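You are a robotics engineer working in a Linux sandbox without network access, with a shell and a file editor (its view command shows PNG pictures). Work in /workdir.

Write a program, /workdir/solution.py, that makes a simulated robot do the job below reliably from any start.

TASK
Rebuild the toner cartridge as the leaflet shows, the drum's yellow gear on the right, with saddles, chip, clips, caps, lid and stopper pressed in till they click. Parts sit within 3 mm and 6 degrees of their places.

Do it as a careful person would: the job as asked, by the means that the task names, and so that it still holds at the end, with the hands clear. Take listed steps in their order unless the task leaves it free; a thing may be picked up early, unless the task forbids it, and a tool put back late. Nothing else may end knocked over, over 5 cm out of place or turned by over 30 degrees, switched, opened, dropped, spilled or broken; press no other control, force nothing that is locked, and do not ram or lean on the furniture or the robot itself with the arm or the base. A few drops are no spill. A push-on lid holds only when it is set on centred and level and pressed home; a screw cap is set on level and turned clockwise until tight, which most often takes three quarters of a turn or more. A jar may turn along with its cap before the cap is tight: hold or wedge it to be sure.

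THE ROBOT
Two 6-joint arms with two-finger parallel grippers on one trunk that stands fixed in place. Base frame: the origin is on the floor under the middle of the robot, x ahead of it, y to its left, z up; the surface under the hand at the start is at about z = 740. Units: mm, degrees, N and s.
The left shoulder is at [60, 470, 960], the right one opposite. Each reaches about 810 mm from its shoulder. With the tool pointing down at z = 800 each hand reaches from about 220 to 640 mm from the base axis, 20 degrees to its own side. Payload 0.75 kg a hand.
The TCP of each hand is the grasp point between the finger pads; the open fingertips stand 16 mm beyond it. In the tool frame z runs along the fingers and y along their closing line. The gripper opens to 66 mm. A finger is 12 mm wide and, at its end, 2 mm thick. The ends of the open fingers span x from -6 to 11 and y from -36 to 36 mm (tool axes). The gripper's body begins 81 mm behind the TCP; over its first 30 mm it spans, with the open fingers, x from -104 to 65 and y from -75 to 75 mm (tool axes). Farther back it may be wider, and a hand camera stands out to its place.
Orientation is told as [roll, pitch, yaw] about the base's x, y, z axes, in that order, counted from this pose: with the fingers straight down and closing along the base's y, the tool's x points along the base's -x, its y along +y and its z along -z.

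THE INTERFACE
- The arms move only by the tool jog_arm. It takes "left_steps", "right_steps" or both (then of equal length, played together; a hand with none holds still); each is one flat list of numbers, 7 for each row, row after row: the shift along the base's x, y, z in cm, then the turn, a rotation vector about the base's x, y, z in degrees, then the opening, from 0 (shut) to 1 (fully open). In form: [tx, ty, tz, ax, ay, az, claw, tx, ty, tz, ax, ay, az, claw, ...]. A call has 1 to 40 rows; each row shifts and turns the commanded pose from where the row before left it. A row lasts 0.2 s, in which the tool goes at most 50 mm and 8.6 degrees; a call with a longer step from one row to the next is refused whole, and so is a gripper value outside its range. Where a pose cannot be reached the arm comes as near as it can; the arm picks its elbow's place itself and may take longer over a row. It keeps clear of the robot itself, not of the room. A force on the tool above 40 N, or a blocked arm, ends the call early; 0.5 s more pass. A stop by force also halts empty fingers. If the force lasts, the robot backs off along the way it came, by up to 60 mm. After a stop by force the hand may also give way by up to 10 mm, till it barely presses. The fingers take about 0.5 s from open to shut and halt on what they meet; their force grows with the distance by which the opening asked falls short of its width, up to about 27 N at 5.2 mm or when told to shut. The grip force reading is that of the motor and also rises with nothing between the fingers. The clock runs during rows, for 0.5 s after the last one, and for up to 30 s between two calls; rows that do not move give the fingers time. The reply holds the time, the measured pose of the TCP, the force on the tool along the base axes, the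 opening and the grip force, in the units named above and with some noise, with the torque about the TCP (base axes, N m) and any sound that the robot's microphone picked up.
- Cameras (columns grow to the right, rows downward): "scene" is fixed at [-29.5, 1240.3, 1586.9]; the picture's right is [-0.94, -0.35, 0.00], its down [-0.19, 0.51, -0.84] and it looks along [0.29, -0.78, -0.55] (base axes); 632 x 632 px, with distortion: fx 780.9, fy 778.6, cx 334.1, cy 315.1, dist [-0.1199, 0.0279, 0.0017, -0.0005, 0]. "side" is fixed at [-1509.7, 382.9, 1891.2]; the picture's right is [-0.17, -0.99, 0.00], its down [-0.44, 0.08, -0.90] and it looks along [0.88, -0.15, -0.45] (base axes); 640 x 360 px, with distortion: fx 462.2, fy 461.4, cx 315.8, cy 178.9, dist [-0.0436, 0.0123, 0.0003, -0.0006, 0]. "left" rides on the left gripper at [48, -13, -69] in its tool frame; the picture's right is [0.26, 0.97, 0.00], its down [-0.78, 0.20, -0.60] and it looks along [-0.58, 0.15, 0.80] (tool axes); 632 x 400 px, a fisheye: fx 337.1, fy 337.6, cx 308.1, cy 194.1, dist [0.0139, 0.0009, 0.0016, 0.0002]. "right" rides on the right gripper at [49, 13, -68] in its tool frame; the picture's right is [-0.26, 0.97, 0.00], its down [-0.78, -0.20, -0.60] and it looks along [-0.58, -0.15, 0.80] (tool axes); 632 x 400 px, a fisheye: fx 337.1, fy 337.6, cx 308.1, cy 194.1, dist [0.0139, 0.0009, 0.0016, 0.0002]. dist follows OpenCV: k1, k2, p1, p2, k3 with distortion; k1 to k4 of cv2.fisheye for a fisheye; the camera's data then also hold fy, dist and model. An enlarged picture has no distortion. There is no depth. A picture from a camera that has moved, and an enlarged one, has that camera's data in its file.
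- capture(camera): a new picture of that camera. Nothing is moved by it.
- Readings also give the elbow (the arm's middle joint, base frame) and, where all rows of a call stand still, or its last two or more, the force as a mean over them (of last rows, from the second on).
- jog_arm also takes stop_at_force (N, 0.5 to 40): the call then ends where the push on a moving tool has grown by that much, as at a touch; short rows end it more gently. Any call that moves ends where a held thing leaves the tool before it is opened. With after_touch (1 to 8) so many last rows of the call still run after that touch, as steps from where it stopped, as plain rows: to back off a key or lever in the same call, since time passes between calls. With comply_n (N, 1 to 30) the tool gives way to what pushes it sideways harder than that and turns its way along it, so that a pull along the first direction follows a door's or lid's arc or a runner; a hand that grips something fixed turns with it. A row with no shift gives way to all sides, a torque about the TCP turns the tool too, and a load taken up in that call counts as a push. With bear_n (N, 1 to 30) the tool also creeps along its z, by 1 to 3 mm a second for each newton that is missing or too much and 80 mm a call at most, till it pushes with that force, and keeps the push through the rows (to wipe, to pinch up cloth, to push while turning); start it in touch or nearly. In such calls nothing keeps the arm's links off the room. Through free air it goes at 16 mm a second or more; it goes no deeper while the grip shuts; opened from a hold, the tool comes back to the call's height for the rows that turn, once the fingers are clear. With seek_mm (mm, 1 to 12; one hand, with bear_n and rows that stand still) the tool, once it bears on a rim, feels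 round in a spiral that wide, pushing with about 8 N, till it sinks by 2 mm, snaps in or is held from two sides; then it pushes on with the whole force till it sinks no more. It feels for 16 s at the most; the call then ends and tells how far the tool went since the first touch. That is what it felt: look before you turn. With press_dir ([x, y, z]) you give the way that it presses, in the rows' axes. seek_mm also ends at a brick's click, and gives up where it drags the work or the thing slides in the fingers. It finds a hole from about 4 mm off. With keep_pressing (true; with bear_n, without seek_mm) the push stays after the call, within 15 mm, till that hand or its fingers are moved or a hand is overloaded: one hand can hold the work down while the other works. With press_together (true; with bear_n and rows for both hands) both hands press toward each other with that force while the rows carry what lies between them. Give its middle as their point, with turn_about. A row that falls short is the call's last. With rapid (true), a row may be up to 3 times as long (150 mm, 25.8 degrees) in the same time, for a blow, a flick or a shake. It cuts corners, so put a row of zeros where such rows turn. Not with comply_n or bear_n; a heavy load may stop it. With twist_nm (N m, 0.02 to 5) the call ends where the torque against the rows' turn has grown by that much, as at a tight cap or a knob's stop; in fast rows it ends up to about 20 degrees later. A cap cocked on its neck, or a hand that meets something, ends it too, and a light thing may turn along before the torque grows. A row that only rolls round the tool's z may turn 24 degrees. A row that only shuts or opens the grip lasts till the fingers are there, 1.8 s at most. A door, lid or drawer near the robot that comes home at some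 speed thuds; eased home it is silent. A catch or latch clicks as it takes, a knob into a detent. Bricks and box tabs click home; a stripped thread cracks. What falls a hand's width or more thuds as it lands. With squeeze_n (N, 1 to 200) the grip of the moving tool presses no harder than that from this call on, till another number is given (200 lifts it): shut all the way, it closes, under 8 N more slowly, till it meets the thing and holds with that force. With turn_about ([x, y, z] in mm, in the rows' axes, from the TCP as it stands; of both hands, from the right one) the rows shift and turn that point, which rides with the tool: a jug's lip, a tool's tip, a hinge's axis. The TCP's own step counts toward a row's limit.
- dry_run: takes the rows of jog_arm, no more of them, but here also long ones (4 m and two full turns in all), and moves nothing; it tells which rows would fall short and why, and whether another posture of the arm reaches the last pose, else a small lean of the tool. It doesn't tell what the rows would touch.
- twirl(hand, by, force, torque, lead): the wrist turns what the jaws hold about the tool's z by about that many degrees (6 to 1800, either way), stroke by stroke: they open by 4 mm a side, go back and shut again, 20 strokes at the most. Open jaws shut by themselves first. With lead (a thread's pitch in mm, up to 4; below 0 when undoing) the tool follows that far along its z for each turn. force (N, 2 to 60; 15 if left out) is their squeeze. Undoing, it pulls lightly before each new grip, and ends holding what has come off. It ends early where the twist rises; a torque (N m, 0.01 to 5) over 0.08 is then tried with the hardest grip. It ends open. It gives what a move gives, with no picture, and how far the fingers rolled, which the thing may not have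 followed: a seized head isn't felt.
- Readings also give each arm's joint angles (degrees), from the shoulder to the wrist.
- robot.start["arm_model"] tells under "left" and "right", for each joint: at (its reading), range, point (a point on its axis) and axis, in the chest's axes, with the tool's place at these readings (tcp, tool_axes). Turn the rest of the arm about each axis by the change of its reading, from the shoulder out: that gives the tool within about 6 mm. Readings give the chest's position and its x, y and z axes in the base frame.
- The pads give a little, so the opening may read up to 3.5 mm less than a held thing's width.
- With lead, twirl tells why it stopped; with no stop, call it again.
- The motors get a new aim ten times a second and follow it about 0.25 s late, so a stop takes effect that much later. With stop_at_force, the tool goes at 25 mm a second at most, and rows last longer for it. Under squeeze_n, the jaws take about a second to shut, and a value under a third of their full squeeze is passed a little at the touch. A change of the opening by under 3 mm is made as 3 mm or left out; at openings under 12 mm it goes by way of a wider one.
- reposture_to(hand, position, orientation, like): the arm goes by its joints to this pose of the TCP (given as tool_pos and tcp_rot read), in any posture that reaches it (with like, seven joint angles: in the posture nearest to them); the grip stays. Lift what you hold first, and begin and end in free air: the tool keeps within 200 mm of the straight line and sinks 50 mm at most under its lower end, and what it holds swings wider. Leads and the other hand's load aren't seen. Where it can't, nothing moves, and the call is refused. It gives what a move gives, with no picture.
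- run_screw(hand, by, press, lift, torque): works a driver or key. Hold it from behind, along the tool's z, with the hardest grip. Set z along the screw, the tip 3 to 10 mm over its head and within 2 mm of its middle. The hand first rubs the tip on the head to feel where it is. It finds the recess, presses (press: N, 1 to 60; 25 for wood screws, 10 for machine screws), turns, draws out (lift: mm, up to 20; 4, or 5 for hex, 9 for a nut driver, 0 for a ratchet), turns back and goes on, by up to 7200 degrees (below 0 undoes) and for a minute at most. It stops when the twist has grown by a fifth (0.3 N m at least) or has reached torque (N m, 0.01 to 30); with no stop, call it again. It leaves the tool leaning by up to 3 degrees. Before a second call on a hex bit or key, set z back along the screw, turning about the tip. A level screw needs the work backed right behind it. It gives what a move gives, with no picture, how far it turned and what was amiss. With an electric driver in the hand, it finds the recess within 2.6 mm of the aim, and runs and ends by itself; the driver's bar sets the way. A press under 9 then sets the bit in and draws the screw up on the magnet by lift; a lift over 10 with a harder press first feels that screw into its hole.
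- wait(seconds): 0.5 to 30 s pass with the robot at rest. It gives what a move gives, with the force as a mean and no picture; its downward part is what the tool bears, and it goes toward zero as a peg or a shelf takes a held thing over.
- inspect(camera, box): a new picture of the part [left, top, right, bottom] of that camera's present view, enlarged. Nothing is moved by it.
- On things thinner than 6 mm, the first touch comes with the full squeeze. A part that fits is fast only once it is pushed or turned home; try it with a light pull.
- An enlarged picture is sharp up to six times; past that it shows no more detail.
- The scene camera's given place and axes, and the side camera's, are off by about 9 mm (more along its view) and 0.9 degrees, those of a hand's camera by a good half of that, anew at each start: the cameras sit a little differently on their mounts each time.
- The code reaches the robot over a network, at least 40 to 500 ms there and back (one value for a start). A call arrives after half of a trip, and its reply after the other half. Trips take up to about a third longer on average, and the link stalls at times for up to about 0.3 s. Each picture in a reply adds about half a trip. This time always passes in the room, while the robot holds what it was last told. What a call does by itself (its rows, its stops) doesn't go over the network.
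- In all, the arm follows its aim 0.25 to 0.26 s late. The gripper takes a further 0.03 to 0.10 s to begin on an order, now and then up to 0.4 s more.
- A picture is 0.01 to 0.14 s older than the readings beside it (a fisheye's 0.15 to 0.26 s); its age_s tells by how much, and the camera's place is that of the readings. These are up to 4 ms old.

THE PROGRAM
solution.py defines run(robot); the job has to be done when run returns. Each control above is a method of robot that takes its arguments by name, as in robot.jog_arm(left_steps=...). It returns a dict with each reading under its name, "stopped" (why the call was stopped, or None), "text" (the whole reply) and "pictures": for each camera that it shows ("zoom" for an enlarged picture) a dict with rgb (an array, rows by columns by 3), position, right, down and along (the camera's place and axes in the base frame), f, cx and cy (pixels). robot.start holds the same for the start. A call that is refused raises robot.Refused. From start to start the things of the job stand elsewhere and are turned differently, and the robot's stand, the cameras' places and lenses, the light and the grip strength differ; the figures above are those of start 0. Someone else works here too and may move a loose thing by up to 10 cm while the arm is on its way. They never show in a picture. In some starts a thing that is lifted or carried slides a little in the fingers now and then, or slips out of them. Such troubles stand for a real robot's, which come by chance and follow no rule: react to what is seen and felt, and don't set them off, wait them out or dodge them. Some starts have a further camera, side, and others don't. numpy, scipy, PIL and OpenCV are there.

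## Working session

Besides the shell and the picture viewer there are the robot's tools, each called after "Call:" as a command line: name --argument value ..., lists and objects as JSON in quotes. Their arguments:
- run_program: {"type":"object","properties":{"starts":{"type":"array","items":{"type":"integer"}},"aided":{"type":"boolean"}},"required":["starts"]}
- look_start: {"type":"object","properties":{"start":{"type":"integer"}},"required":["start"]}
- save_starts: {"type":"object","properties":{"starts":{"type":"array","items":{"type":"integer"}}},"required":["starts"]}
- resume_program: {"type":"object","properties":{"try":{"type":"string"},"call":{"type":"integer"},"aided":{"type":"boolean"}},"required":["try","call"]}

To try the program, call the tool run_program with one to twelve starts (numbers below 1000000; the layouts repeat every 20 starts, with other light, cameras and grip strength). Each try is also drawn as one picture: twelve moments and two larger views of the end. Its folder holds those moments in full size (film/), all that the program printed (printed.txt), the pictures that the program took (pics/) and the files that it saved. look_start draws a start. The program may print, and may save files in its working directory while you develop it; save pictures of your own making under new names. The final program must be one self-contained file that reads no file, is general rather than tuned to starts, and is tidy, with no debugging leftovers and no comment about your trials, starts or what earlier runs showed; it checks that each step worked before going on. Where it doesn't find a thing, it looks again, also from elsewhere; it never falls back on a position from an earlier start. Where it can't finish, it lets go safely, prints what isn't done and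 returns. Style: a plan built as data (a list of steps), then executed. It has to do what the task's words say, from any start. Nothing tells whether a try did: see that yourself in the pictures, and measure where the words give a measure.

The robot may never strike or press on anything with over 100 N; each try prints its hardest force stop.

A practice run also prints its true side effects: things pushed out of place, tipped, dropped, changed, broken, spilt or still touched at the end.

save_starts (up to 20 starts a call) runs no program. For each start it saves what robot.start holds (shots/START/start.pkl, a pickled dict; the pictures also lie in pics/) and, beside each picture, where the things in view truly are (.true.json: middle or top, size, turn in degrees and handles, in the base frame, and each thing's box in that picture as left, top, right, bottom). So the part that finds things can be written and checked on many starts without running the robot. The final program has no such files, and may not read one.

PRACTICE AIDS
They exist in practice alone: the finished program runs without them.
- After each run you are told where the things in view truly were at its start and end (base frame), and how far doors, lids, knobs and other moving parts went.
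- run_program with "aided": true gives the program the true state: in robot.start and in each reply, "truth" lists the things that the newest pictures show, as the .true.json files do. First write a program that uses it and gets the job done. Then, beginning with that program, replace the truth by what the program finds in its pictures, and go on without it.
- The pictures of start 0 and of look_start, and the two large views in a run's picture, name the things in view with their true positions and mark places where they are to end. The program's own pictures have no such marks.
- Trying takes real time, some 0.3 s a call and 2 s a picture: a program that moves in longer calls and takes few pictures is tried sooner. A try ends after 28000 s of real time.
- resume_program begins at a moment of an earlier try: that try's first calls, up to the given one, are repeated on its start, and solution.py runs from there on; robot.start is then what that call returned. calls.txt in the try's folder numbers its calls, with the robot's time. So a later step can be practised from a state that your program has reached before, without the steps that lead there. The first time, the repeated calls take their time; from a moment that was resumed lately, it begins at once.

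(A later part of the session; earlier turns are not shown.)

```bash
cd /workdir; cat dev/src/50_vision* dev/src/60_rig*
```

```text
# ---------------------------------------------------------------- seeing

# How each paint looks in a light of middling strength.
PAINTS = {
    'table': (208, 186, 152), 'shade': (156, 138, 110), 'floor': (135, 122, 106), 'wood': (197, 160, 114),
    'black': (74, 70, 67), 'white': (255, 248, 235), 'grey': (188, 183, 175), 'blue': (95, 124, 174),
    'green': (90, 135, 92), 'teal': (66, 166, 133), 'yellow': (235, 208, 100), 'amber': (226, 179, 110),
    'orange': (245, 147, 63), 'red': (213, 90, 76), 'brown': (120, 96, 77),
}


def tone(rgb):
    """Brightness, red over green and green over blue, as logarithms."""
    return np.log(rgb + 3).astype('f4') @ np.array([(1 / 3, 1, 0), (1 / 3, -1, 1), (1 / 3, 0, -1)], 'f4')


def exposed(paint, light):
    """How a paint comes out in a picture: what is too bright washes out."""
    rgb = light * PAINTS[paint]
    return np.minimum(rgb + (255 - rgb) * np.clip(rgb.max(-1, keepdims=True) / 232 - 1.1, 0, 1), 255)


def lighting(rgb):
    """The light's strength and colour over a picture, judged by the bare table in it."""
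    level, cast = rgb[..., 2:] / PAINTS['table'][2], np.ones(3)
    for tolerance in (0.15, 0.08, 0.05):
        bare = (np.abs(tone(rgb) - tone(exposed('table', level * cast)))[..., 1:] < tolerance).all(2) & (level[..., 0] > 0.55)
        plain = bare & (rgb.max(2) < 250)
        if plain.sum() > 60:
            cast = np.median((rgb / level.clip(0.1))[plain], 0) / PAINTS['table']
    usual = np.median(level[bare]) if bare.sum() > 60 else 1.0
    weight, total = (cv2.GaussianBlur(bare * values, (0, 0), 4) for values in (1.0, level[..., 0] - usual))
    return (usual + total / (weight + 0.05))[..., None] * cast


def pixels(lens, local):
    """Where points given in a camera's frame show in its picture."""
    scale = 1 / np.maximum(local[:, 2], 1e-3)
    if lens.get('model') == 'fisheye':
        radius = np.hypot(local[:, 0], local[:, 1]) + 1e-9
        angle = np.arctan2(radius, local[:, 2])
        scale = angle * np.polyval(np.r_[lens['dist'][::-1], 1], angle ** 2) / radius
    return local[:, :2] * scale[:, None] * [lens['f'], lens.get('fy', lens['f'])] + [lens['cx'], lens['cy']]


class View:
    """A camera at a pose, and the bodies that stand in its view."""

    def __init__(self, lens, camera, screens):
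        self.lens, self.camera, self.screens = lens, camera, screens
        self.size = np.array(lens['rgb'].shape[1::-1])

    @property
    def eye(self):
        return self.camera[:3, 3]

    def project(self, points):
        return pixels(self.lens, apply(inv(self.camera), np.atleast_2d(points)))

    def scale(self, point):
        """Pixels to a millimetre at that point."""
        return np.linalg.norm(np.diff(self.project([point, point + self.camera[:3, 0]]), axis=0))

    def sees(self, points, subject=None):
        uv = self.project(points)
        seen = ((uv > 3) & (uv < self.size - 4)).all(1)
        for solid, pose, margin in self.screens:
            if solid is not subject and seen.any() and in_line(self.eye, points[seen], apply(pose, solid.middle), solid.radius + margin):
                back = inv(pose)
                seen[seen] = ~solid.hides(apply(back, self.eye), apply(back, points[seen]), margin)
        return seen


class Shot(View):
    """A view and its picture."""

    @cached_property
    def image(self):
        return cv2.GaussianBlur(np.sqrt(self.lens['rgb'].astype('f4') / 255 + 0.01), (0, 0), 0.8)

    def edges(self, solid, pose, most):
        """The solid's edge points and directions that this picture should show, in the solid's frame."""
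        points, along = solid.outline(apply(inv(pose), self.eye), most)
        seen = self.sees(apply(pose, points), solid)
        return points[seen], along[seen]

    def place(self, points, along, pose):
        """Pixels and normals in the picture of such edge points."""
        uv = self.project(apply(pose, points))
        return uv, unit(self.project(apply(pose, points + 0.05 * along)) - uv) @ [[0, 1], [-1, 0]]

    def offsets(self, uv, normals, reach):
        """How far along each normal the nearest clear edge lies, and how clear it is."""
        steps = np.arange(-reach - 1, reach + 2)
        profile = 0
        for aside in (-2, 0, 2):
            xy = ((uv + aside * normals @ [[0, 1], [-1, 0]])[:, None] + steps[:, None] * normals[:, None]).astype('f4')
            profile = profile + cv2.remap(self.image, xy, None, cv2.INTER_LINEAR, borderMode=cv2.BORDER_REPLICATE) / 3
        slope = np.linalg.norm(profile[:, 2:] - profile[:, :-2], axis=2)
        before, here, after = slope[:, :-2], slope[:, 1:-1], slope[:, 2:]
        score = (here >= before) * (here > after) * (here > 0.012) * np.sqrt(here) * np.exp(-1.4 * (steps[2:-2] / reach) ** 2)
        best = np.arange(len(uv)), score.argmax(1)
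        a, b, c = before[best], here[best], after[best]
        fine = np.clip(0.5 * (a - c) / np.minimum(a - 2 * b + c, -1e-9), -0.5, 0.5)
        return steps[2:-2][best[1]] + fine, (score[best] > 0) * b / (b + 0.036)

    def edge_maps(self, step):
        """Blurred maps, shrunk by step, of the edges that face each of eight directions."""
        small = cv2.GaussianBlur(cv2.resize(self.image, None, fx=1 / step, fy=1 / step, interpolation=cv2.INTER_AREA), (0, 0), 0.6)
        gx, gy = cv2.Sobel(small, -1, 1, 0) / 4, cv2.Sobel(small, -1, 0, 1) / 4
        maps = []
        for angle in np.arange(8) * np.pi / 8:
            c, s = np.float32(np.cos(angle)), np.float32(np.sin(angle))
            g = np.maximum(np.linalg.norm(c * gx + s * gy, axis=2) - 1.5 * np.linalg.norm(c * gy - s * gx, axis=2), 0)
            maps.append(cv2.GaussianBlur(cv2.dilate(g / (g + 0.06), np.ones((3, 3))), (0, 0), 1.0))
        return np.array(maps)

    @cached_property
    def paints(self):
        """For each paint, how likely it is at each pixel."""
        rgb, size = self.image ** 2 * 255, tuple(self.size)
        light, seen, odds = lighting(cv2.resize(rgb, None, fx=1 / 8, fy=1 / 8, interpolation=cv2.INTER_AREA)), tone(rgb), {}
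        for name in PAINTS:
            off = seen - cv2.resize(tone(exposed(name, light)), size)
            off[..., 0] *= name != 'black' or off[..., 0] > 0
            odds[name] = (1 + off ** 2 @ np.array((0.28, 0.07, 0.08), 'f4') ** -2) ** -4
        total = sum(odds.values())
        odds['steel'] = odds['grey'] + odds['white']
        return {name: (value / total).astype('f2') for name, value in odds.items()}

    def colour_match(self, solid, pose):
        """How well the picture has the solid's paints where they should be."""
        eye = apply(inv(pose), self.eye)
        shown = np.flatnonzero((unit(eye - solid.skin) * solid.normals).sum(1) > 0.4)
        shares = []
        for paint in set(solid.paints[shown]) - {None}:
            points = solid.skin[thinned(shown[solid.paints[shown] == paint], 150)]
            points = apply(pose, points[~solid.hides(eye, points)])
            u, v = self.project(points[self.sees(points, solid)]).round().astype(int).T
            shares += [self.paints[paint][v, u].mean(dtype=float)] if len(u) > 3 else []
        return np.mean(shares) if shares else 0.0


def in_line(eye, points, centre, radius):
    rays = points - eye
    share = np.clip(rays @ (centre - eye) / (rays * rays).sum(1), 0, 1)
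    return np.linalg.norm(eye + rays * share[:, None] - centre, axis=1).min() < radius


def moved_about(pose, pivot, step):
    return nudge(shift(pivot), step) @ shift(-pivot) @ pose


# A solid at a guessed pose, from which it may differ by about slack (mm and degrees along the axes).
Model = namedtuple('Model', 'solid pose slack axes', defaults=(np.eye(3),))
CAMERA_SLACK = (2, 2, 2, 0.4, 0.4, 0.4)


def edge_terms(shot, points, along, pose, reach, pivots):
    """For edge points of a posed solid: how they move across their edges with a step about each pivot, how far off
    the picture has them and how clearly, the width and the noise of that search, and their weight."""
    world = apply(pose, points)
    uv, normals = shot.place(points, along, pose)
    scale = shot.scale(world.mean(0))
    noise = 0.5 + 0.1 * scale
    span = int(np.clip(reach * scale, 2 * noise + 2, 30))
    off, clear = shot.offsets(uv, normals, span)
    pull = np.stack([((shot.project(world + 0.01 * e) - uv) * normals).sum(1) * 100 for e in np.eye(3)], 1)
    return ([np.c_[pull, np.radians(np.cross(world - pivot, pull))] for pivot in pivots],
            np.c_[off, clear, np.tile([span / 4, noise, 8 / np.sqrt(len(off))], (len(off), 1))])


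def fit_all(models, shots, reach, loose=False):
    """Draw the models' edges onto those in the shots, from up to reach mm off; if loose, the cameras after the first
    may be a little off too. Returns each model's pose and the share of its edges that was found."""
    centre = apply(models[0].pose, models[0].solid.middle)
    starts = [m.pose @ shift(m.solid.middle) for m in models] + [shift(centre)] * len(shots)
    slacks = [m.slack for m in models] + [np.array(CAMERA_SLACK) * (1 if loose and k else 1e-3) for k in range(len(shots))]
    weigh = block_diag(*[np.kron(np.eye(2), axes.T) / np.asarray(slack, float)[:, None]
                         for axes, slack in zip([m.axes for m in models] + [np.eye(3)] * len(shots), slacks)])
    places, pairs = list(starts), list(product(range(len(models)), range(len(shots))))
    cameras = [len(models) + [tuple(other.eye) for other in shots].index(tuple(shot.eye)) for shot in shots]
    for stage, share in enumerate((1, 0.8, 0.6, 0.4, 0.25, 0.15, 0.1, 0.1)):
        terms = []
        poses = {(m, k): shift(centre) @ inv(places[cameras[k]]) @ places[m] @ shift(-models[m].solid.middle) for m, k in pairs}
        if stage in (0, 4):
            edges = {(m, k): shots[k].edges(models[m].solid, poses[m, k], 900) for m, k in pairs}
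        for (m, k), (points, along) in edges.items():
            if len(points) >= 20:
                pulls, rest = edge_terms(shots[k], points, along, poses[m, k], reach * share, [places[m][:3, 3], centre])
                J = np.zeros((len(points), len(places), 6))
                J[:, m], J[:, cameras[k]] = pulls[0], -pulls[1]
                terms.append(np.c_[J.reshape(len(J), -1), rest, np.full(len(J), m)])
        if not terms:
            return [(m.pose, 0.0) for m in models]
        terms = np.concatenate(terms)
        J, (off, clear, width, noise, weight, owner) = terms[:, :-6], terms[:, -6:].T
        back = weigh @ np.ravel([step_between(place, start) for place, start in zip(places, starts)])
        step = np.zeros(len(back))
        for _ in range(5):
            w = clear * weight / noise ** 2 / (1 + ((off - J @ step) / width) ** 2) / 4
            step = np.linalg.solve((J.T * w) @ J + weigh.T @ weigh, (J.T * w) @ off + weigh.T @ back)
        places = [nudge(place, s) for place, s in zip(places, step.reshape(-1, 6))]
    found = (np.abs(off - J @ step) < noise + 0.2) * np.minimum(2 * clear, 1) * weight
    return [(place @ shift(-model.solid.middle), found[owner == m].sum() / (weight[owner == m].sum() + 1e-9))
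            for m, (model, place) in enumerate(zip(models, places))]


def fit(solid, pose, shots, slack, reach):
    return fit_all([Model(solid, pose, slack)], shots, reach)[0]


def distance(solid, a, b):
    """How far apart a solid's corners are, on average, at two poses."""
    return np.linalg.norm(apply(a - b, solid.corners), axis=1).mean()


def best_fit(model, guesses, shots, reach):
    """The best of the fits from the model's own pose and from other guesses: by the share and the number of the edges
    that were found, by the colours, and by how near it stays to the model's pose."""
    def merit(pose, found):
        shown = sum(len(shot.edges(model.solid, pose, 900)[0]) for shot in shots)
        colours = np.mean([shot.colour_match(model.solid, pose) for shot in shots])
        return found + 0.1 * np.log(shown + 1) + 0.25 * colours - min(0.012 * distance(model.solid, pose, model.pose), 0.08)

    fits = [fit_all([model._replace(pose=pose)], shots, reach)[0] for pose in [model.pose, *guesses]]
    LOG('      fits', np.array([found for _, found in fits]))
    return max(fits, key=lambda result: merit(*result)) if len(fits) > 1 else fits[0]


def slide(solid, guesses, shot, reach, normal=Z):
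    """Shift each guessed pose by up to reach mm in a plane to where its edges match best; the best come first."""
    shown, _ = shot.edges(solid, guesses[0], 100)
    scale = min(shot.scale(apply(guesses[0], shown.mean(0) if len(shown) else solid.middle)), 30)
    step = max(2, round(scale * (2.0 if solid.radius > 50 else 0.8)))
    span = int(np.ceil(reach * scale / step))
    maps = shot.edge_maps(step)
    windows = np.lib.stride_tricks.sliding_window_view(
        np.pad(maps, ((0, 0), (span, span), (span, span)), constant_values=0.15), (2 * span + 1,) * 2, (1, 2))
    results = []
    for pose in guesses:
        points, along = shot.edges(solid, pose, 150 + int(solid.radius))
        if len(points) >= 20:
            uv, normals = shot.place(points, along, pose)
            facing = np.round(np.arctan2(normals[:, 1], normals[:, 0]) / (np.pi / 8)).astype(int) % 8
            u, v = np.minimum(uv // step, np.array(maps.shape[:0:-1]) - 1).astype(int).T
            match = windows[facing, v, u].mean(0)
            wanted = (np.array(np.unravel_index(match.argmax(), match.shape))[::-1] - span) * step
            centre = apply(pose, points.mean(0))
            pull = (shot.project(centre + np.eye(3)) - shot.project(centre)).T
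            results.append((match.max(), shift(np.linalg.solve(np.r_[pull, [normal]], np.r_[wanted, 0])) @ pose))
    return [pose for _, pose in sorted(results, key=lambda result: -result[0])]


CELL, CORNER, CELLS = 2.5, np.array([150, -600.0]), (256, 480)


def table_cells(height):
    return np.c_[np.indices(CELLS).reshape(2, -1).T * CELL + CORNER, np.full(np.prod(CELLS), height)]


def chart(shots, height, paints, known=()):
    """The table from above, at a height: how likely each paint is in each cell, the known bodies left out."""
    cells = table_cells(height)
    sums, weights = np.zeros((len(paints), *CELLS), 'f4'), np.full(CELLS, 1e-6, 'f4')
    for shot in shots:
        free = np.ones(shot.size[::-1], 'f4')
        for solid, pose, _ in known:
            uv = shot.project(apply(pose, solid.probes))
            u, v = uv[((uv >= 0) & (uv < shot.size)).all(1)].astype(int).T
            free[v, u] = 0
        free = cv2.erode(free, np.ones((7, 7)))
        coarse = cells.reshape(*CELLS, 3)[2::4, 2::4]
        seen = shot.sees(coarse.reshape(-1, 3)).reshape(coarse.shape[:2]).astype('u1')
        nearness = (300 / np.linalg.norm(coarse - shot.eye, axis=2)) ** 6
        weight = (cv2.erode(seen, np.ones((3, 3))) * nearness).repeat(4, 0).repeat(4, 1)
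        uv = shot.project(cells).reshape(*CELLS, 2).astype('f4')
        sums += np.array([cv2.remap(shot.paints[name] * free, uv, None, cv2.INTER_LINEAR) for name in paints]) * weight
        weights += weight
    return dict(zip(paints, sums / (weights + 0.01)))


def table_edge(shots):
    """The x along which the pictures change most: the table's front edge."""
    xs = np.arange(160, 340, 2.0)
    points = np.array([(x, y, TABLE) for x in xs for y in range(-440, 441, 8)])
    change, count = 0, 1e-6
    for shot in shots:
        before, behind = (cv2.remap(shot.image, shot.project(points + X * d).reshape(len(xs), -1, 2).astype('f4'), None, cv2.INTER_LINEAR)
                          for d in (-4, 4))
        seen = shot.sees(points).reshape(len(xs), -1)
        change += (seen * np.minimum(np.linalg.norm(before - behind, axis=2), 0.15)).sum(1)
        count += seen.sum(1)
    return xs[np.argmax(change / count)]


def sightings(solid, rest, shots, count, known=(), allowed=True):
    """The poses at which the shots look most like this solid in this rest, with their scores."""
    eye = apply(inv(rest), Z * 1e4)
    top = np.flatnonzero(((solid.normals @ rest[2, :3]) > 0.6) & solid.paints.astype(bool))
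    top = top[~solid.hides(eye, solid.skin[top])]
    points, paints = apply(rest, solid.skin[top]), solid.paints[top]
    names, areas = np.unique(paints, return_counts=True)
    samples = [(name, p[:2], share / min(area, 40)) for name, area, share in zip(names, areas, areas ** 0.3 / (areas ** 0.3).sum())
               for p in points[paints == name][np.random.default_rng(0).permutation(area)[:40]]]
    half = np.abs(apply(rest, solid.corners)[:, :2]).max(0) + 9
    samples += [(names[areas.argmax()], half * (s, k)[::order], -1 / 40)
                for s in np.linspace(-1, 1, 10) for k in (-1, 1) for order in (1, -1)]
    pad = int(np.linalg.norm(half) / CELL) + 2
    maps = {name: np.pad(m, pad) for name, m in chart(shots, points[:, 2].mean() - 2, names, known).items()}
    best, yaws = np.full(CELLS, -1.0, 'f4'), np.zeros(CELLS)
    for yaw in np.arange(0, 360, np.clip(400 / solid.radius, 3, 45)):
        score, R = np.zeros(CELLS, 'f4'), turn(Z * yaw)[:2, :2]
        for name, point, weight in samples:
            i, j = (R @ point / CELL).round().astype(int) + pad
            score += np.float32(weight) * maps[name][i:i + CELLS[0], j:j + CELLS[1]]
        yaws[score > best] = yaw
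        best = np.maximum(best, score)
    found, best = [], np.where(allowed, best, -1)
    for _ in range(count):
        i, j = np.unravel_index(best.argmax(), CELLS)
        found.append((best[i, j], shift(*(CORNER + CELL * np.array([i, j])), 0) @ turn(Z * yaws[i, j]) @ rest))
        cv2.circle(best, (int(j), int(i)), int(min(half.max(), 40) / CELL), -1, -1)
    return found
# ---------------------------------------------------------------- moving about and looking

FURNITURE = _, PLATFORM, _ = [Body(Solid([piece], 200), np.eye(4)) for piece in (
    box(150, 1000, -1000, 1000, 600, TABLE), box(-400, 168, -700, 700, 600, 840), box(765, 1000, -1000, 1000, 600, 1000))]
UNKNOWN = Body(Solid([prism(1, -400, 400, [(560, TABLE), (800, TABLE), (800, 990), (620, 990)]),
                      box(100, 800, -700, 700, TABLE, TABLE + 42)], 200), np.eye(4))
FOOTPRINT = Solid([box(-132, 132, -61, 58.5, 0, 47), box(-86, -54, -77, -61, 0, 47)], 20)
DOWN = turn(Y * 180)
SHOULDER = np.eye(6)[1]


def grid_over(middle, half_x, half_y):
    return middle + np.array([(x * half_x, y * half_y, 0) for x in (-1, 0, 1) for y in (-1, 0, 1)])


def bounds(solid, pose, margin=0.0):
    return apply(pose, list(product(*zip(solid.low - margin, solid.high + margin))))


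class Rig:
    """Both arms among the things on the table."""

    def __init__(self, robot, parts):
        self.robot, self.sounds = robot, []
        self.arms = [Arm(robot, hand, self.sounds) for hand in ('left', 'right')]
        self.arms[0].twin, self.arms[1].twin = self.arms[::-1]
        self.shell, self.parts = Part('shell'), parts
        self.rack, self.background = Part('rack'), [UNKNOWN]
        self.edge = self.place = None
        self.random = np.random.default_rng(0)

    def latched(self, part=None):
        """Whether the fitted parts that click, and this one, have all been heard to, and none to come out since."""
        due = sum(other.push > 0 and (other.fitted or other is part) for other in self.parts)
        return self.sounds.count('snap') - self.sounds.count('pop') >= due

    def things(self, but=()):
        """The bodies of all that has been found, held things too. What is fitted counts as part of the shell."""
        for arm in self.arms:
            if arm.held:
                arm.held.pose = arm.tool @ inv(arm.grasp)
        return [p.body for p in [self.shell, self.rack, *self.parts] if p.pose is not None and not p.fitted and p not in but]

    def obstacles(self, but=()):
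        return FURNITURE + self.background + self.things(but)

    def clear(self, arm, path, margin, obstacles, gap):
        """Whether the arm, with what it holds, keeps that far from the obstacles and its twin along a path of joint angles."""
        other = arm.twin
        around = obstacles + [b._replace(margin=b.margin + 25) for b in other.bodies(other.angles, other.gap)]
        for q in path[::4] + path:
            links, load = arm.bodies(q, gap), arm.load(q)
            if touches(load, links[3:]) or touches(links + load, around, margin):
                return False
        return True

    def route(self, arm, goal):
        """A path of joint angles through free air to a tool pose, or None. It may rise from the shoulder at first and fall at
        last, past what is already close at that end. If it can, it stays high above the table."""
        start, end, around, gap = arm.angles, arm.solve(goal), self.obstacles([arm.held]), max(arm.gap, arm.opening)
        first, last = ([body for body in around if not touches(arm.bodies(q, arm.gap) + arm.load(q), [body], 7)] for q in (start, end))
        floors = min(arm.lowest(start) - 5, arm.lowest(end) - 5, TABLE + 80), TABLE
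        for floor, (rise, fall) in product(floors, ((0, 0), (6, 6), (0, 12), (12, 0), (12, 12), (22, 22), (35, 0), (35, 35))):
            up, over = start - SHOULDER * rise, end - SHOULDER * fall
            legs = [(a, b, near) for a, b, near in ((start, up, first), (up, over, around), (over, end, last)) if (a != b).any()]
            if min(up[1], over[1]) > LOWEST[1] - 5 and all(
                    min(map(arm.lowest, path)) > floor and self.clear(arm, [q for q in path if np.abs(q - start).max() > 2.5], 7, near, gap)
                    for a, b, near in legs for path in [arm.sweep(a, b, 18)]):
                LOG('      fits route', floor, rise, fall)
                return [q for a, b, _ in legs for q in arm.sweep(a, b, 20 if arm.held else 32)] or [end]

    def travel(self, arm, goal):
        path = self.route(arm, goal)
        if path is None and not self.parked(arm.twin):
            self.park(arm.twin)
            path = self.route(arm, goal)
        if path is None:
            raise Trouble('there is no free way for the %s arm' % arm.hand)
        arm.follow(path)

    def look_from(self, arm, goal):
        """Take an empty hand to a viewpoint, and its fingers out of the view."""
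        self.travel(arm, goal)
        if arm.opening < FULL_GAP:
            arm.grip(FULL_GAP)

    def parking(self, arm):
        return shift(300, -450 * arm.side, 960) @ DOWN

    def parked(self, arm):
        return np.linalg.norm(step_between(arm.tool, self.parking(arm))) < 40

    def park(self, arm):
        if not self.parked(arm):
            up = arm.angles - SHOULDER * 15
            arm.follow(self.route(arm, self.parking(arm)) or arm.sweep(arm.angles, up) + arm.sweep(up, arm.solve(self.parking(arm))))

    def screens(self, arm, tool, gap, but):
        """What may stand in the view of an arm's camera."""
        other = arm.twin
        others = [b._replace(margin=b.margin + 3) for b in other.bodies(other.angles, other.gap)]
        return fingers(tool, gap, 1.5) + others + [b._replace(margin=0.7) for b in self.things(but)]

    def shoot(self, arm, points=None, but=()):
        """A picture from an arm's camera, enlarged to take in the points if there are any; but: what is looked at."""
        camera = arm.tool @ arm.mount
        if points is None:
            reply = self.robot.capture(camera=arm.hand)
        else:
            size = np.array(arm.lens['rgb'].shape[1::-1])
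            uv = np.clip(pixels(arm.lens, apply(inv(camera), points)), 0, size)
            least = max(105, 60 * arm.lens['f'] / np.linalg.norm(np.mean(points, 0) - camera[:3, 3]))
            half = np.minimum(max(np.ptp(uv, axis=0).max(), least), size) / 2
            middle = np.clip((uv.min(0) + uv.max(0)) / 2, half, size - half)
            frame = [int(v) for v in (*(middle - half), *(middle + half))]
            reply = self.robot.inspect(camera=arm.hand, box=frame)
        self.sounds += clicks_in(reply)
        return Shot(reply['pictures'][arm.hand if points is None else 'zoom'], camera, self.screens(arm, arm.tool, arm.gap, but))

    def close_ups(self, arm, part):
        """Shots that show a part large: each end in view of a long one, all of a small one in that hand."""
        if not part.kind.long:
            return [self.shoot(arm, bounds(part.solid, part.pose, 8))] if arm.held else []
        ends = apply(part.pose, part.ends)
        return [self.shoot(arm, grid_over(end, 25, 25)) for end in ends if self.share_seen(arm, arm.tool, arm.gap, end[None], [part, self.shell])]

    def viewpoints(self, arm, target, distances, leans):
        """Tool poses within reach whose camera has the target in front of it, with their strain."""
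        ray = apply(arm.mount @ turn(X * 11), Z) - arm.mount[:3, 3]
        spins = about(Z, 20) @ turn(X * 180) @ upright(ray) @ shift(-arm.mount[:3, 3])
        poses = np.concatenate([shift(target) @ turn(Z * side) @ turn(Y * lean) @ shift(Z * distance) @ spins
                                for distance in distances for lean in leans for side in range(0, 360, 30 if lean else 360)])
        strain = arm.strain(poses)
        return poses[strain < np.inf], strain[strain < np.inf]

    def share_seen(self, arm, tool, gap, points, but):
        return View(arm.lens, tool @ arm.mount, self.screens(arm, tool, gap, but)).sees(points).mean()

    def face(self, arms, points, distances, leans, but=(), dislike=None, enough=0.95):
        """Bring one of the arms to where its camera sees the points; returns that arm, or None."""
        target, options = points.mean(0), []
        for arm in arms:
            poses, cost = self.viewpoints(arm, target, distances, leans)
            cost += np.abs(arm.solve(poses) - arm.angles) @ [1, 1, 1, 1, 1, 0.5] / 400
            cost += dislike(arm, poses) if dislike else 0
            options += [(c, arm, pose) for c, pose in zip(cost, poses)]
        options.sort(key=lambda option: option[0])
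        for need in (enough, 0.75 * enough, 0.4 * enough):
            for _, arm, pose in options[:1000]:
                if self.share_seen(arm, pose, FULL_GAP, points, but) >= need and self.clear(arm, [arm.solve(pose)], 25, self.obstacles(), FULL_GAP):
                    self.look_from(arm, pose)
                    return arm
```

```bash
cd /workdir; cat dev/src/70_senses*
```

```text
# ---------------------------------------------------------------- calibrating and finding

# The shell's pose in the frame of an arm's camera, at these joint readings.
Sight = namedtuple('Sight', 'arm reading local')
WORKTOP = np.array([(180, -580), (740, 580)])


def flat(pose):
    """The pose set level on the table."""
    return shift(*pose[:2, 3], TABLE) @ turn(Z * heading(pose[:, 0]))


def spun(pose, pivot, angle):
    return moved_about(pose, pivot, np.r_[0, 0, 0, 0, 0, angle])


def matches(kind, guesses, shot, reach, most, *known):
    """Fits of a thing that lies on something, from the best guesses and any known poses, scored by edges and colours."""
    slack = (5, 5, 1.5, 0.3, 0.3, 3 if kind.long else 8)
    fits = [fit(kind.solid, pose, [shot], slack, 4 if kind.long else 2)
            for pose in [*known, *slide(kind.solid, guesses, shot, reach)[:most]]]
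    LOG('      matches', np.array([(found, shot.colour_match(kind.solid, pose)) for pose, found in fits]).ravel())
    return [(found + 0.4 * shot.colour_match(kind.solid, pose), pose) for pose, found in fits]


class Senses(Rig):
    """The rig, able to learn its own errors and to find the things."""

    def measure_mount(self, arm):
        """Find where the camera truly sits on the hand, from the look of the fingers."""
        edges = FingerEdges(arm.gap)
        for attempt in range(4):
            tool = arm.tool
            shot = self.shoot(arm, apply(tool, edges.rows[::8, :3]))
            shot.screens = []
            ray = unit(apply(tool, edges.middle) - shot.eye)
            guesses = slide(edges, [shift(ray * d) @ tool for d in range(-15, 16, 3)], shot, 16, ray)
            seen, found = max((fit(edges, pose, [shot], (9, 9, 9, 0.4, 0.4, 0.4), 2.5) for pose in guesses[:3]),
                              key=lambda result: result[1])
            LOG('mount', arm.hand, found, (inv(seen) @ shot.camera)[:3, 3] - arm.mount[:3, 3])
            if found > 0.75:
                arm.mount = arm.seen_mount = inv(seen) @ shot.camera
                return
            self.travel(arm, shift(60, 70 * arm.side, 0) @ tool)
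        raise Trouble('the %s camera does not show the fingers' % arm.hand)

    def scan(self, low, high, times):
        """Wide pictures that show each spot of this stretch of the table so many times, as far as they can."""
        def spots(pitch):
            return np.array([(low[0] + (high[0] - low[0]) * u, low[1] + (high[1] - low[1]) * v, TABLE)
                             for u in spaced(high[0] - low[0], pitch) for v in spaced(high[1] - low[1], pitch)])

        cells, options, shots = spots(30), [], []
        for arm, spot in product(self.arms, spots(130)):
            poses, strain = self.viewpoints(arm, spot, (330,), (0, 20))
            for pose in self.random.permutation(poses[strain < 1])[:14]:
                view = View(arm.lens, pose @ arm.mount, fingers(pose, FULL_GAP, 4))
                options.append((arm, pose, view.sees(cells) & (unit(view.eye - cells)[:, 2] > 0.68)))
        wanted, chosen = np.full(len(cells), times), []
        while options and len(chosen) < 14:
            arm, pose, seen = options.pop(np.argmax([(wanted[seen] ** 2).sum() for _, _, seen in options]))
            if (wanted[seen] ** 2).sum() < max(2, len(cells) / 60):
                break
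            if not touches(arm.bodies(arm.solve(pose), FULL_GAP), self.obstacles(), 20):
                wanted = np.maximum(wanted - seen, 0)
                chosen.append((arm, pose))
        for arm in self.arms:
            for pose in sorted((pose for a, pose in chosen if a is arm), key=lambda pose: arm.solve(pose)[5]):
                self.look_from(arm, pose)
                shots.append(self.shoot(arm, but=[self.shell, self.rack, *self.parts]))
            self.park(arm)
        return shots

    def shell_in(self, shot, guesses, doubt):
        """The shell's pose as one shot has it when the camera's own is doubt mm off, and how well it fits."""
        solid = self.shell.solid
        ray = unit(apply(guesses[0], solid.middle) - shot.eye)
        spread = (-1, -0.5, 0, 0.5, 1) if doubt > 6 else (0,)
        guesses = [shift(ray * far * doubt / 2) @ moved_about(pose, apply(pose, solid.middle), np.r_[0, 0, 0, ray * roll * doubt / 7])
                   for pose in guesses for far in spread for roll in spread]
        fits = [fit(solid, pose, [shot], (20, 20, 20, 5, 5, 5), 5) for pose in slide(solid, guesses, shot, doubt + 5, ray)[:4]]
        pose, _ = max(fits, key=lambda result: result[1], default=(guesses[0], 0))
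        return fit(solid, pose, [shot], (20, 20, 20, 5, 5, 5), 2.5)

    def shell_anywhere(self, arm):
        """Find the shell wherever it stands in the view of an arm's camera."""
        shell = self.shell
        _, pose = sightings(shell.solid, shell.kind.rests[0], [self.shoot(arm, but=[shell])], 1)[0]
        shot = self.shoot(arm, bounds(shell.solid, pose, 25))
        flipped = spun(pose, apply(pose, shell.solid.middle), 180)
        return max((self.shell_in(shot, [guess], 35) for guess in (pose, flipped)), key=lambda result: result[1])

    def calibrate(self):
        """Find the joints' offsets and the shell, from pictures of the shell in many postures."""
        shell, (left, right), sights = self.shell, self.arms, []
        for arm in self.arms:
            self.park(arm)
        for arm in self.arms:
            self.measure_mount(arm)
        shell.pose = None
        shell.pose = sightings(shell.solid, shell.kind.rests[0], self.scan((330, -300), (680, 300), 1), 1)[0][1]
        for arm, wanted in ((left, 7), (right, 7), (left, 8)):
            failed = []
            while (good := sum(sight.arm is arm for sight in sights)) < wanted:
                def sameness(arm, poses):
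                    postures = failed + [sight.reading for sight in sights if sight.arm is arm]
                    gaps = [np.linalg.norm((arm.solve(poses) - q) / (25, 30, 40, 45, 40, 90), axis=1) for q in postures]
                    return sum(4 * np.exp(-gap ** 2 / 3) for gap in gaps)

                self.face([arm], apply(shell.pose, grid_over(Z * 25, 110, 45)), (240, 300), (0, 20, 35, 48) if good else (0, 20, 30),
                          [shell], sameness, 0.75)
                shot = self.shoot(arm, bounds(shell.solid, shell.pose, 10 if good > 2 else 30))
                pose, found = self.shell_in(shot, [shell.pose], (45, 30, 20, 10)[min(good, 3)]) if sights else (None, 0)
                if found < 0.5:
                    pose, found = self.shell_anywhere(arm)
                LOG('calib', arm.hand, found, arm.angles, step_between(shell.pose, pose))
                if found < 0.5:
                    failed.append(arm.reading)
                    if len(failed) > 4:
                        raise Trouble('the %s camera cannot make out the shell' % arm.hand)
                    continue
                sights.append(Sight(arm, arm.reading, inv(shot.camera) @ pose))
                if self.solve_offsets(sights, pose) > 6:
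                    raise Trouble('the shell has been moved')
            self.park(arm)

    def solve_offsets(self, sights, latest):
        """Set the joint offsets, the cameras' slight turns and the shell's pose that explain the sights best.
        Returns the worst misfit in mm."""
        def unpack(x):
            errors = {arm: (e[:6], moved_about(arm.seen_mount, FingerEdges.middle, np.r_[0, 0, 0, e[6:]]))
                      for arm, e in zip(self.arms, x[3:].reshape(2, 9))}
            return shift(x[0], x[1], TABLE) @ turn(Z * x[2]), errors

        def misfits(pose, errors):
            return np.array([step_between(pose, arm.forward(reading + errors[arm][0]) @ errors[arm][1] @ local)
                             for arm, reading, local in sights])

        def residuals(x):
            seen = misfits(*unpack(x)) / (0.7, 0.7, 0.7, 0.25, 0.25, 0.2)
            soften = (1 + (seen ** 2).sum(1, keepdims=True) / 12) ** -0.35
            return np.r_[(seen * soften).ravel(), x[3:] / np.tile((0.6, 0.8, 0.8, 2, 2, 3, 0.2, 0.2, 0.2), 2)]

        start = np.r_[latest[:2, 3], heading(latest[:, 0]), np.ravel([np.r_[arm.offset, 0, 0, 0] for arm in self.arms])]
        self.shell.pose, errors = unpack(least_squares(residuals, start).x)
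        for arm in self.arms:
            arm.aim = arm.aim + errors[arm][0] - arm.offset
            arm.offset, arm.mount = errors[arm]
        LOG('  solved', [a.offset for a in self.arms], np.linalg.norm(misfits(self.shell.pose, errors)[:, :3], axis=1).max(), np.sqrt((misfits(self.shell.pose, errors) ** 2).mean(0)))
        return np.linalg.norm(misfits(self.shell.pose, errors)[:, :3], axis=1).max()

    def survey(self):
        """Find the table's edge, the rack, the parts, and whatever else stands at the back."""
        shots = self.scan(*WORKTOP, 2)
        DUMP('survey', shots)
        self.edge = table_edge(shots) + 6
        self.background = [UNKNOWN._replace(pose=shift(self.shell.middle[0] - 480, 0, 0))]
        _, self.rack.pose = sightings(self.rack.solid, self.rack.kind.rests[0], shots, 1)[0]
        self.rack.pose, found = fit(self.rack.solid, self.rack.pose, shots, (8, 8, 0.1, 0.05, 0.05, 4), 10)
        LOG('edge', self.edge, 'rack', self.rack.middle, found)
        for part in self.parts[::-1]:
            if part.kind.long:
                self.search(part, shots)
        self.outline_background(sum(chart(shots, TABLE, ['table', 'shade']).values()) < 0.4)
        for part in self.parts:
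            if not part.kind.long:
                self.search(part, shots)

    def outline_background(self, covered):
        """What covers the back of the table and is no thing of the job is kept clear of, as a wall."""
        cells = table_cells(TABLE + 2)
        for solid, pose, _ in self.things():
            local = apply(inv(pose), cells)
            covered &= ((local < solid.low - 28) | (local > solid.high + 28)).any(1).reshape(CELLS)
        crowded = covered.reshape(CELLS[0] // 8, 8, -1, 8).mean((1, 3)) > 0.45
        corners = [(x, y) for x, y in CORNER + 8 * CELL * np.argwhere(crowded) if x > 520 and abs(y) < 480]
        fronts = {y: min(x for x, beside in corners if abs(beside - y) < 30) for _, y in corners}
        pieces = [prism(1, y, y + 20, [(x - 10, TABLE), (900, TABLE), (900, 990), (x + 40, 990)]) for y, x in fronts.items()]
        self.background = [Body(Solid(pieces, 200), np.eye(4))] if pieces else []
        LOG('background', {int(y): int(x) for y, x in sorted(fronts.items())[::3]})

    def search(self, part, shots):
        """Look closely at the likeliest places in these shots till the part is found there."""
        kind, part.pose = part.kind, None
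        cells = table_cells(TABLE + 2).reshape(*CELLS, 3)
        allowed = (cells[..., 0] > self.edge) & (cells[..., 0] < 760) & (np.abs(cells[..., 1]) < 580)
        for solid, pose, _ in [] if kind.long else self.background:
            allowed &= [solid.depth(apply(inv(pose), row)) > 20 for row in cells]
        known = self.things([self.rack])
        candidates = [s for rest in kind.rests[:2] for s in sightings(kind.solid, rest, shots, 4, known, allowed)]
        tried = []
        for score, pose in sorted(candidates, key=lambda candidate: -candidate[0]):
            if kind.long:
                pose = self.laid(kind, pose, shots)
            middle = apply(pose, kind.solid.middle)
            if score > 0.08 and len(tried) < 6 and all(np.linalg.norm(middle - t) > 12 for t in tried):
                tried.append(middle)
                part.pose = pose
                LOG('candidate', kind.name, score, middle)
                if self.examine(part):
                    return True
                part.pose = None
        return False

    def examine(self, part):
        """Look closely at where the part should lie, and from other sides while it is in doubt how; whether it is there."""
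        long, sides = part.kind.long, []

        def side(arm, poses):
            return unit((poses @ arm.mount)[..., :2, 3] - part.middle[:2])

        def sameness(arm, poses):
            return sum(3 * (side(arm, poses) @ other) ** 2 for other in sides)

        for _ in range(2):
            arm = self.face(self.arms, bounds(part.solid, part.pose, 2 if long else 12), (260, 320) if long else (170, 210),
                            (0, 15, 30) if long else (20, 32), [part], sameness, 0.85 if long else 0.99)
            lead = arm and self.recognise(part, self.shoot(arm, bounds(part.solid, part.pose, 20), [part]))
            if lead is None:
                break
            sides.append(side(arm, arm.tool))
            if lead > 0.06:
                break
        part.sure = bool(sides)
        return part.sure

    def recognise(self, part, shot):
        """Fit the part to a shot in the way of lying that fits best. Returns its lead over any other, or None."""
        kind, solid = part.kind, part.solid
        if kind.long:
            ways = [(0, [spun(part.pose, part.middle, half + angle) for angle in (0, -3, 3)]) for half in (0, 180)]
        else:
            spot = shift(*part.middle[:2], apply(part.pose, solid.corners)[:, 2].min() - TABLE)
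            ways = [(0.1 * (k < 2), spot @ kind.turnings(rest, 140 / solid.radius)) for k, rest in enumerate(kind.rests)]
        results = [(score + likely, score, shift(Z * apply(guesses[0] - pose, solid.middle)[2]) @ pose)
                   for likely, guesses in ways for score, pose in matches(kind, guesses, shot, 14, 1 if kind.long else 4)]
        rank, score, pose = max(results, key=lambda result: result[0], default=(0, 0, part.pose))
        lead = rank - max((other for other, _, rival in results if not kind.alike(pose, rival)), default=0)
        LOG('  recognise', kind.name, score, lead, apply(pose, solid.middle), pose[2, :3], round(heading(pose[:, 0])))
        DUMP('recognise', (kind.name, shot, part.pose, pose))
        if score > (0.62 if kind.long else 0.72):
            part.pose = pose
            return lead

    def last_look(self, part, arm):
        """Fit the part, lying as it did, to a shot from the hand that is about to take it."""
        shot = self.shoot(arm, bounds(part.solid, part.pose, 14))
        step = 2 if part.kind.long else 7
        guesses = [spun(part.pose, part.middle, angle) for angle in (0, -step, step)]
        score, pose = max(matches(part.kind, guesses, shot, 9, 3, part.pose),
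                          key=lambda result: result[0] - 0.015 * distance(part.solid, result[1], part.pose))
        LOG('  last look', part.name, score, step_between(part.pose, pose))
        DUMP('recognise', (part.name, shot, part.pose, pose))
        if score < 0.6:
            raise Trouble('the %s is not where it was' % part.name)
        part.pose = pose

    def laid(self, kind, pose, shots):
        """Fit a long part to wide shots. A roller lies on the rack or on the table, or leans from one to the other."""
        if kind.rolls:
            pose, _ = fit(kind.solid, pose, shots, (8, 8, 6, 3, 3, 3), 8)
            over = (np.abs(apply(inv(self.rack.pose) @ pose, np.outer(np.linspace(-110, 110, 11), X))[:, :2]) < (87, 106)).all(1)
            if over.any() and over.sum() < 6:
                return pose
            pose = shift(*pose[:2, 3], 0) @ turn(Z * heading(pose[:, 0])) @ kind.rests[int(over.any())]
        return fit(kind.solid, pose, shots, (8, 8, 0.1, 0.05, 0.05, 3), 8)[0]

    def locate(self, part):
        """Find a part again: where it was, round about there, then all over the table."""
        near = [] if part.pose is None else [np.clip(part.middle[:2] + np.outer((-1, 1), np.full(2, 110 + part.solid.radius)), *WORKTOP)]
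        if not (near and self.examine(part)) and not any(self.search(part, self.scan(*stretch, 2)) for stretch in [*near, WORKTOP]):
            raise Trouble('the %s is nowhere to be seen' % part.name)

    def find_shell(self):
        """Take a close look at the shell where it should stand or, failing that, where wide pictures suggest.
        Returns the arm that looked."""
        shell = self.shell
        for attempt in range(3):
            if attempt:
                shell.pose = sightings(shell.solid, shell.kind.rests[0], self.scan((250, -330), (680, 330), 1), 1)[0][1]
            shell.pose = flat(shell.pose)
            arm = self.face(self.arms, apply(shell.pose, grid_over(Z * 25, 120, 55)), (260, 320), (0, 15, 30) if attempt else (0, 15), [shell])
            if arm:
                pose, found = (self.shell_anywhere(arm) if attempt else
                               self.shell_in(self.shoot(arm, bounds(shell.solid, shell.pose, 20)), [shell.pose], 10))
                LOG('find shell', found, step_between(shell.pose, pose))
                if found > 0.5:
                    shell.pose, shell.sure = flat(pose), True
                    return arm
        raise Trouble('the shell is nowhere to be seen')

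    def catch_up(self):
        """Find whatever may not be where it was last seen."""
        if not self.shell.sure:
            self.find_shell()
        for part in self.parts:
            if not part.sure and not part.fitted:
                self.locate(part)
```

```bash
cd /workdir; cat dev/src/75_planner* dev/src/90_plan*
```

```text
# ---------------------------------------------------------------- choosing how to take a thing and where to leave it

PLAY, BACK, LIFT = 7.0, 45.0, 50.0
TRANSFER_COST = 1.5

Grasps = namedtuple('Grasps', 'poses tips widths costs')
# An arm takes a thing at one pose and leaves it at another; grasp is the tool's pose in the thing's frame.
Transfer = namedtuple('Transfer', 'arm grasp width start end final')


@cache
def grasps_of(kind):
    """All the ways to hold a kind of thing: poses and fingertip corners by symmetry and grasp."""
    poses, widths, costs = [], [], []
    angles = 7.5 * (np.arange(-6, 7) if kind.long else np.arange(48))
    for (middle, closing, width), angle, (depth, shallow) in product(kind.grips, angles, ((0, 0.5), (2, 0.25), (4.5, 0.05), (8, 0))):
        tip = shift(middle) @ turn(Z * 90 * closing[0]) @ turn(Y * (180 + angle)) @ shift(Z * depth)
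        for pose in tip @ TWICE @ shift(-3, 0, -16):
            if (depth > 2 or not kind.long) and not touches(fingers(pose @ shift(Z * 1.2), width + 1), [Body(kind.solid, np.eye(4))]):
                poses.append(pose)
                widths.append(width)
                costs.append(shallow + (middle[0] / 70) ** 2 + 0.2 * (width != kind.grips[0][2]))
    corners = np.array([[(x, k * (width + PLAY) / 2, 16, 1) for x in (-1.8, 7.8) for k in (-1, 1)] for width in widths])
    poses = kind.same[:, None] @ np.array(poses)
    return Grasps(poses, poses[..., :3, :] @ corners.transpose(0, 2, 1), widths, np.array(costs))


def cramped(arm, tool, gap):
    """Whether the robot would hold the hand back from that pose, to keep it off its own platform."""
    return touches(arm.bodies(arm.solve(tool), gap), [PLATFORM], 20)


class Stand:
    """A pose at which a thing may be taken or left, and what each hold (an arm and a grasp) costs there."""

    def __init__(self, arms, kind, pose, around, tight=False, detour=0.0):
        self.arms, self.pose, self.around, self.tight = arms, pose, around, tight
        self.grasps, self.checked = grasps_of(kind), set()
        up = pose[2, :3]
        lean = np.degrees(np.arccos(np.clip(-self.grasps.poses[..., :3, 2] @ up, -1, 1)))
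        usable = (lean < 56) & ((up @ self.grasps.tips).min(-1) + pose[2, 3] > TABLE + 1.2)
        tools = pose @ self.grasps.poses[usable]
        glance = np.degrees(np.arccos(np.clip(tools[:, 2, :3] @ (0.47, 0, -0.88), -1, 1)))
        awkward = (1.0 if tight else 0.6) * ((lean[usable] / 45) ** 2 + np.maximum(glance / 35 - 1.2, 0) ** 2)
        self.costs = np.full((len(arms), *usable.shape), np.inf, 'f4')
        for arm, costs in zip(arms, self.costs):
            strains = arm.strain(np.array([tools, shift(Z * LIFT) @ tools, tools @ shift(-Z * BACK)]))
            costs[usable] = awkward + (1, 0.2, 0.2) @ strains
        self.costs += self.grasps.costs + detour / 2000
        self.best = self.costs.min(1).ravel()

    def shun(self, transfers):
        """Make holds dear that are like those of these transfers."""
        for transfer in transfers:
            apart = np.linalg.norm((self.grasps.poses - transfer.grasp) / (1, 1, 1, 30), axis=(-2, -1)).min(0)
            self.costs[self.arms.index(transfer.arm)] += np.exp(-(apart / 0.6) ** 2)
        self.best = self.costs.min(1).ravel()

    def choice(self, hold):
        """The indices of the arm, the best symmetry and the grasp."""
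        k, g = divmod(hold, len(self.grasps.widths))
        return k, self.costs[k, :, g].argmin(), g

    def confirm(self, hold):
        """Whether the hand has room for that hold. If it has none, or little to spare, the choice is struck out or made dear."""
        choice = k, s, g = self.choice(hold)
        if choice in self.checked:
            return True
        self.checked.add(choice)
        arm, tool, width = self.arms[k], self.pose @ self.grasps.poses[s, g], self.grasps.widths[g]
        play, near = (2, 0.3) if self.tight else (PLAY, 1)
        close = shift(-Z * 1.5 * self.tight) @ tool, tool @ shift(-Z * 12), shift(Z * 12) @ tool
        far = tool @ shift(-Z * BACK), shift(Z * LIFT) @ tool

        def crowded(poses, margin):
            return any(touches(arm.bodies(arm.solve(pose), width + play), self.around, margin) for pose in poses)

        extra = np.inf if crowded(close + far, near) else 3 * crowded(far, 8)
        if extra < np.inf and self.tight:
            extra += 4 * cramped(arm, shift(-Z * 25) @ tool, width) + 0.8 * touches(fingers(tool @ shift(Z * 3), width + 4), self.around)
            extra += 0.3 * sum(touches(fingers(shift(Z * margin) @ tool, width + 6), self.around, margin) for margin in (2, 4))
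        elif extra < np.inf:
            extra += 1.2 * cramped(arm, tool, width + 12)
        self.costs[choice] += extra
        self.best[hold] = self.costs[k, :, g].min()
        return not extra


def cheapest_chain(start, spots, end, direct):
    """The cost and the (stand, hold) pairs of the best way from start to end, over two spots at most."""
    table = np.array([spot.best for spot in spots])
    while True:
        onward, links = [end.best], []
        for _ in range(2 if spots else 0):
            take = table + onward[-1]
            leave = table + (take.min(1) + TRANSFER_COST)[:, None]
            onward.append(leave.min(0))
            links.append((leave, take))
        totals = start.best + np.array(onward)
        totals[0] += 0 if direct else np.inf
        stops, hold = np.unravel_index(totals.argmin(), totals.shape)
        if totals.min() == np.inf:
            return np.inf, []
        chain, visited = [(start, hold)], []
        for leave, take in links[:stops][::-1]:
            k = leave[:, hold].argmin()
            chain += [(spots[k], hold), (spots[k], take[k].argmin())]
            hold = take[k].argmin()
            visited.append(k)
        chain.append((end, hold))
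        if all(stand.confirm(hold) for stand, hold in chain[::-1]):
            return totals.min(), chain
        for k in visited:
            table[k] = spots[k].best


class Planner(Senses):
    """The rig, able to work out how a thing gets to its place."""

    def workplace(self):
        """Where the shell should stand for both arms to reach all of it; as it is, if that is nearly as good.
        A shell that faces away has its saddles at the far side, and so belongs nearer."""
        def cost(place):
            track = self.track(place)
            ends = [self.rack, *(part for part in self.parts if part.kind.long and not part.fitted)]
            return (((place[0, 3] - depth) / 16) ** 2 + (place[1, 3] / 50) ** 2
                    + sum(20 if part is self.rack else 4 for part in ends if touches([part.body], track, 8)))

        pose = self.shell.pose
        facing = 90 * np.sign(heading(pose[:, 0]))
        depth = max(405, self.edge + 125) - 38 * (facing > 0)
        best = min((shift(depth + x, y, TABLE) @ turn(Z * facing) for x in (-10, 0, 10, 20) for y in range(-110, 111, 10)), key=cost)
        return pose if cost(pose) + ((heading(pose[:, 0]) - facing) / 10) ** 2 < cost(best) + 2 else best

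    def track(self, place):
        """The room that the shell sweeps on its way to a place."""
        step = step_between(self.shell.pose, place)
        return [Body(FOOTPRINT, nudge(self.shell.pose, step * share)) for share in np.linspace(0, 1, 4)]

    def spots(self, part):
        """Poses on the free table at which a part may be put down."""
        kind, around = part.kind, self.things([part]) + self.background + self.track(self.place)
        cells = np.array([(x, y, TABLE + 3) for x in np.arange(self.edge + 28, 600, 15) for y in range(-480, 481, 15)
                          if np.hypot(x - 60, abs(y) - 470) < 680])
        room = np.min([solid.depth(apply(inv(pose), cells)) for solid, pose, _ in around], 0)
        chosen = []
        for k in np.argsort(-np.minimum(room, 40) + np.abs(cells[:, 1]) / 20):
            if room[k] > 28 and len(chosen) < 30 and all(np.linalg.norm(cells[k] - other) > 50 for other in chosen):
                chosen.append(cells[k])
        rests = kind.rests[:1 if kind.long else 2]
        poses = [shift(*cell[:2], 0) @ pose for cell in chosen for rest in rests for pose in kind.turnings(rest, 22.5)]
        return [pose for pose in poses if bounds(part.solid, pose)[:, 0].min() > self.edge + 10
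                and not touches([Body(part.solid, pose)], around, 15)]

    def next_transfer(self, part, direct=True):
        """The first transfer on the best way from where a part lies to its seat."""
        kind, shell = part.kind, self.place
        around = self.obstacles([part])
        start = Stand(self.arms, kind, part.pose, around, tight=touches([part.body], [Body(FOOTPRINT, self.shell.pose)]))
        end = Stand(self.arms, kind, shift(Z * part.drop) @ shell @ part.seat, around if direct else FURNITURE + [Body(self.shell.solid, shell)], tight=True)
        for stand in (start, end):
            stand.shun(part.failed)
        cost, chain = cheapest_chain(start, [], end, direct)
        if cost > TRANSFER_COST + 1:
            spots = [Stand(self.arms, kind, pose, around, detour=sum(np.linalg.norm((pose - s.pose)[:2, 3]) for s in (start, end)))
                     for pose in self.spots(part)]
            cost, chain = cheapest_chain(start, spots, end, direct)
        if not chain:
            raise Trouble('no grasp takes the %s from where it lies to its place' % kind.name)
        LOG('plan', kind.name, cost, ' '.join('%s(%d,%d,up%d)%d°w%d=%.1f' % ('LR'[s.choice(h)[0]], *s.pose[:2, 3], np.abs(s.pose[2, :3]).argmax(), round(np.degrees(np.arccos(min(1, -(s.pose @ s.grasps.poses[s.choice(h)[1:]])[2, 2])))), s.grasps.widths[s.choice(h)[2]], s.best[h]) for s, h in chain))
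        return self.transfer_of(kind, chain)

    def transfer_of(self, kind, chain):
        (start, hold), (end, _) = chain[:2]
        (k, s, g), (_, t, _) = start.choice(hold), end.choice(hold)
        grasp = start.grasps.poses[s, g]
        pose = end.pose @ kind.same[t] @ inv(kind.same[s])
        return Transfer(self.arms[k], grasp, start.grasps.widths[g], start.pose, pose, len(chain) == 2)
# ---------------------------------------------------------------- the job

Step = namedtuple('Step', 'name action tries')


def leaflet():
    """The parts in the leaflet's order, each with its seat in the shell."""
    return [
        Part('chip', (-69.85, -69.05, 4), entry=8, push=24),
        Part('white saddle', (-108, -27.95, 4), entry=5, push=28),
        Part('blue saddle', (108, -27.95, 4), entry=5, push=28),
        Part('charge roller', (0, -27.95, 16.5), entry=8.5),
        Part('developer roller', (0, 4.15, 27), entry=20),
        Part('drum', (0, -16.9, 32), entry=20, drop=5),
        Part('auger', (0, 39.2, 16), entry=19, drop=11),
        Part('lid', (0, 38.7, 27), entry=5, push=36),
        Part('wiper', (0, -48.5, 29.8), entry=11.2),
        Part('stopper', (85, 38.7, 30), entry=6, push=32),
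        Part('cap', (-127.5, -8.35, 40.2), entry=7, push=24, button=(0, 8, 12)),
        Part('cap', (127.5, -8.35, 40.2), entry=7, push=24, button=(0, 8, 12)),
        Part('clip', (-112, -48.5, 31.8), entry=9.2, push=28),
        Part('clip', (112, -48.5, 31.8), entry=9.2, push=28),
        Part('cover', (0, -8.35, 45.8), entry=7.6),
    ]


def plan_for(hands):
    return [Step('calibrate the arms on the shell', hands.calibrate, 3),
            Step('look the table over', hands.survey, 3),
            *[Step('fit the ' + part.name, partial(hands.install, part), 8) for part in hands.parts],
            Step('draw the hands back', hands.withdraw, 3)]


def succeeds(step, hands):
    """Try a step till it works, recovering after each trouble."""
    for attempt in range(step.tries):
        try:
            if attempt:
                hands.recover()
            step.action()
            return True
        except (Trouble, hands.robot.Refused, np.linalg.LinAlgError) as trouble:
            print('%s: %s' % (step.name, trouble))
    return False


def execute(plan, hands):
    for k, step in enumerate(plan):
        if not succeeds(step, hands):
            succeeds(Step('let go', hands.recover, 3), hands)
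            succeeds(plan[-1], hands)
            print('Not done: %s.' % ', '.join(rest.name for rest in plan[k:]))
            return
    print('The cartridge is rebuilt.')


def run(robot):
    hands = Hands(robot, leaflet())
    execute(plan_for(hands), hands)
```

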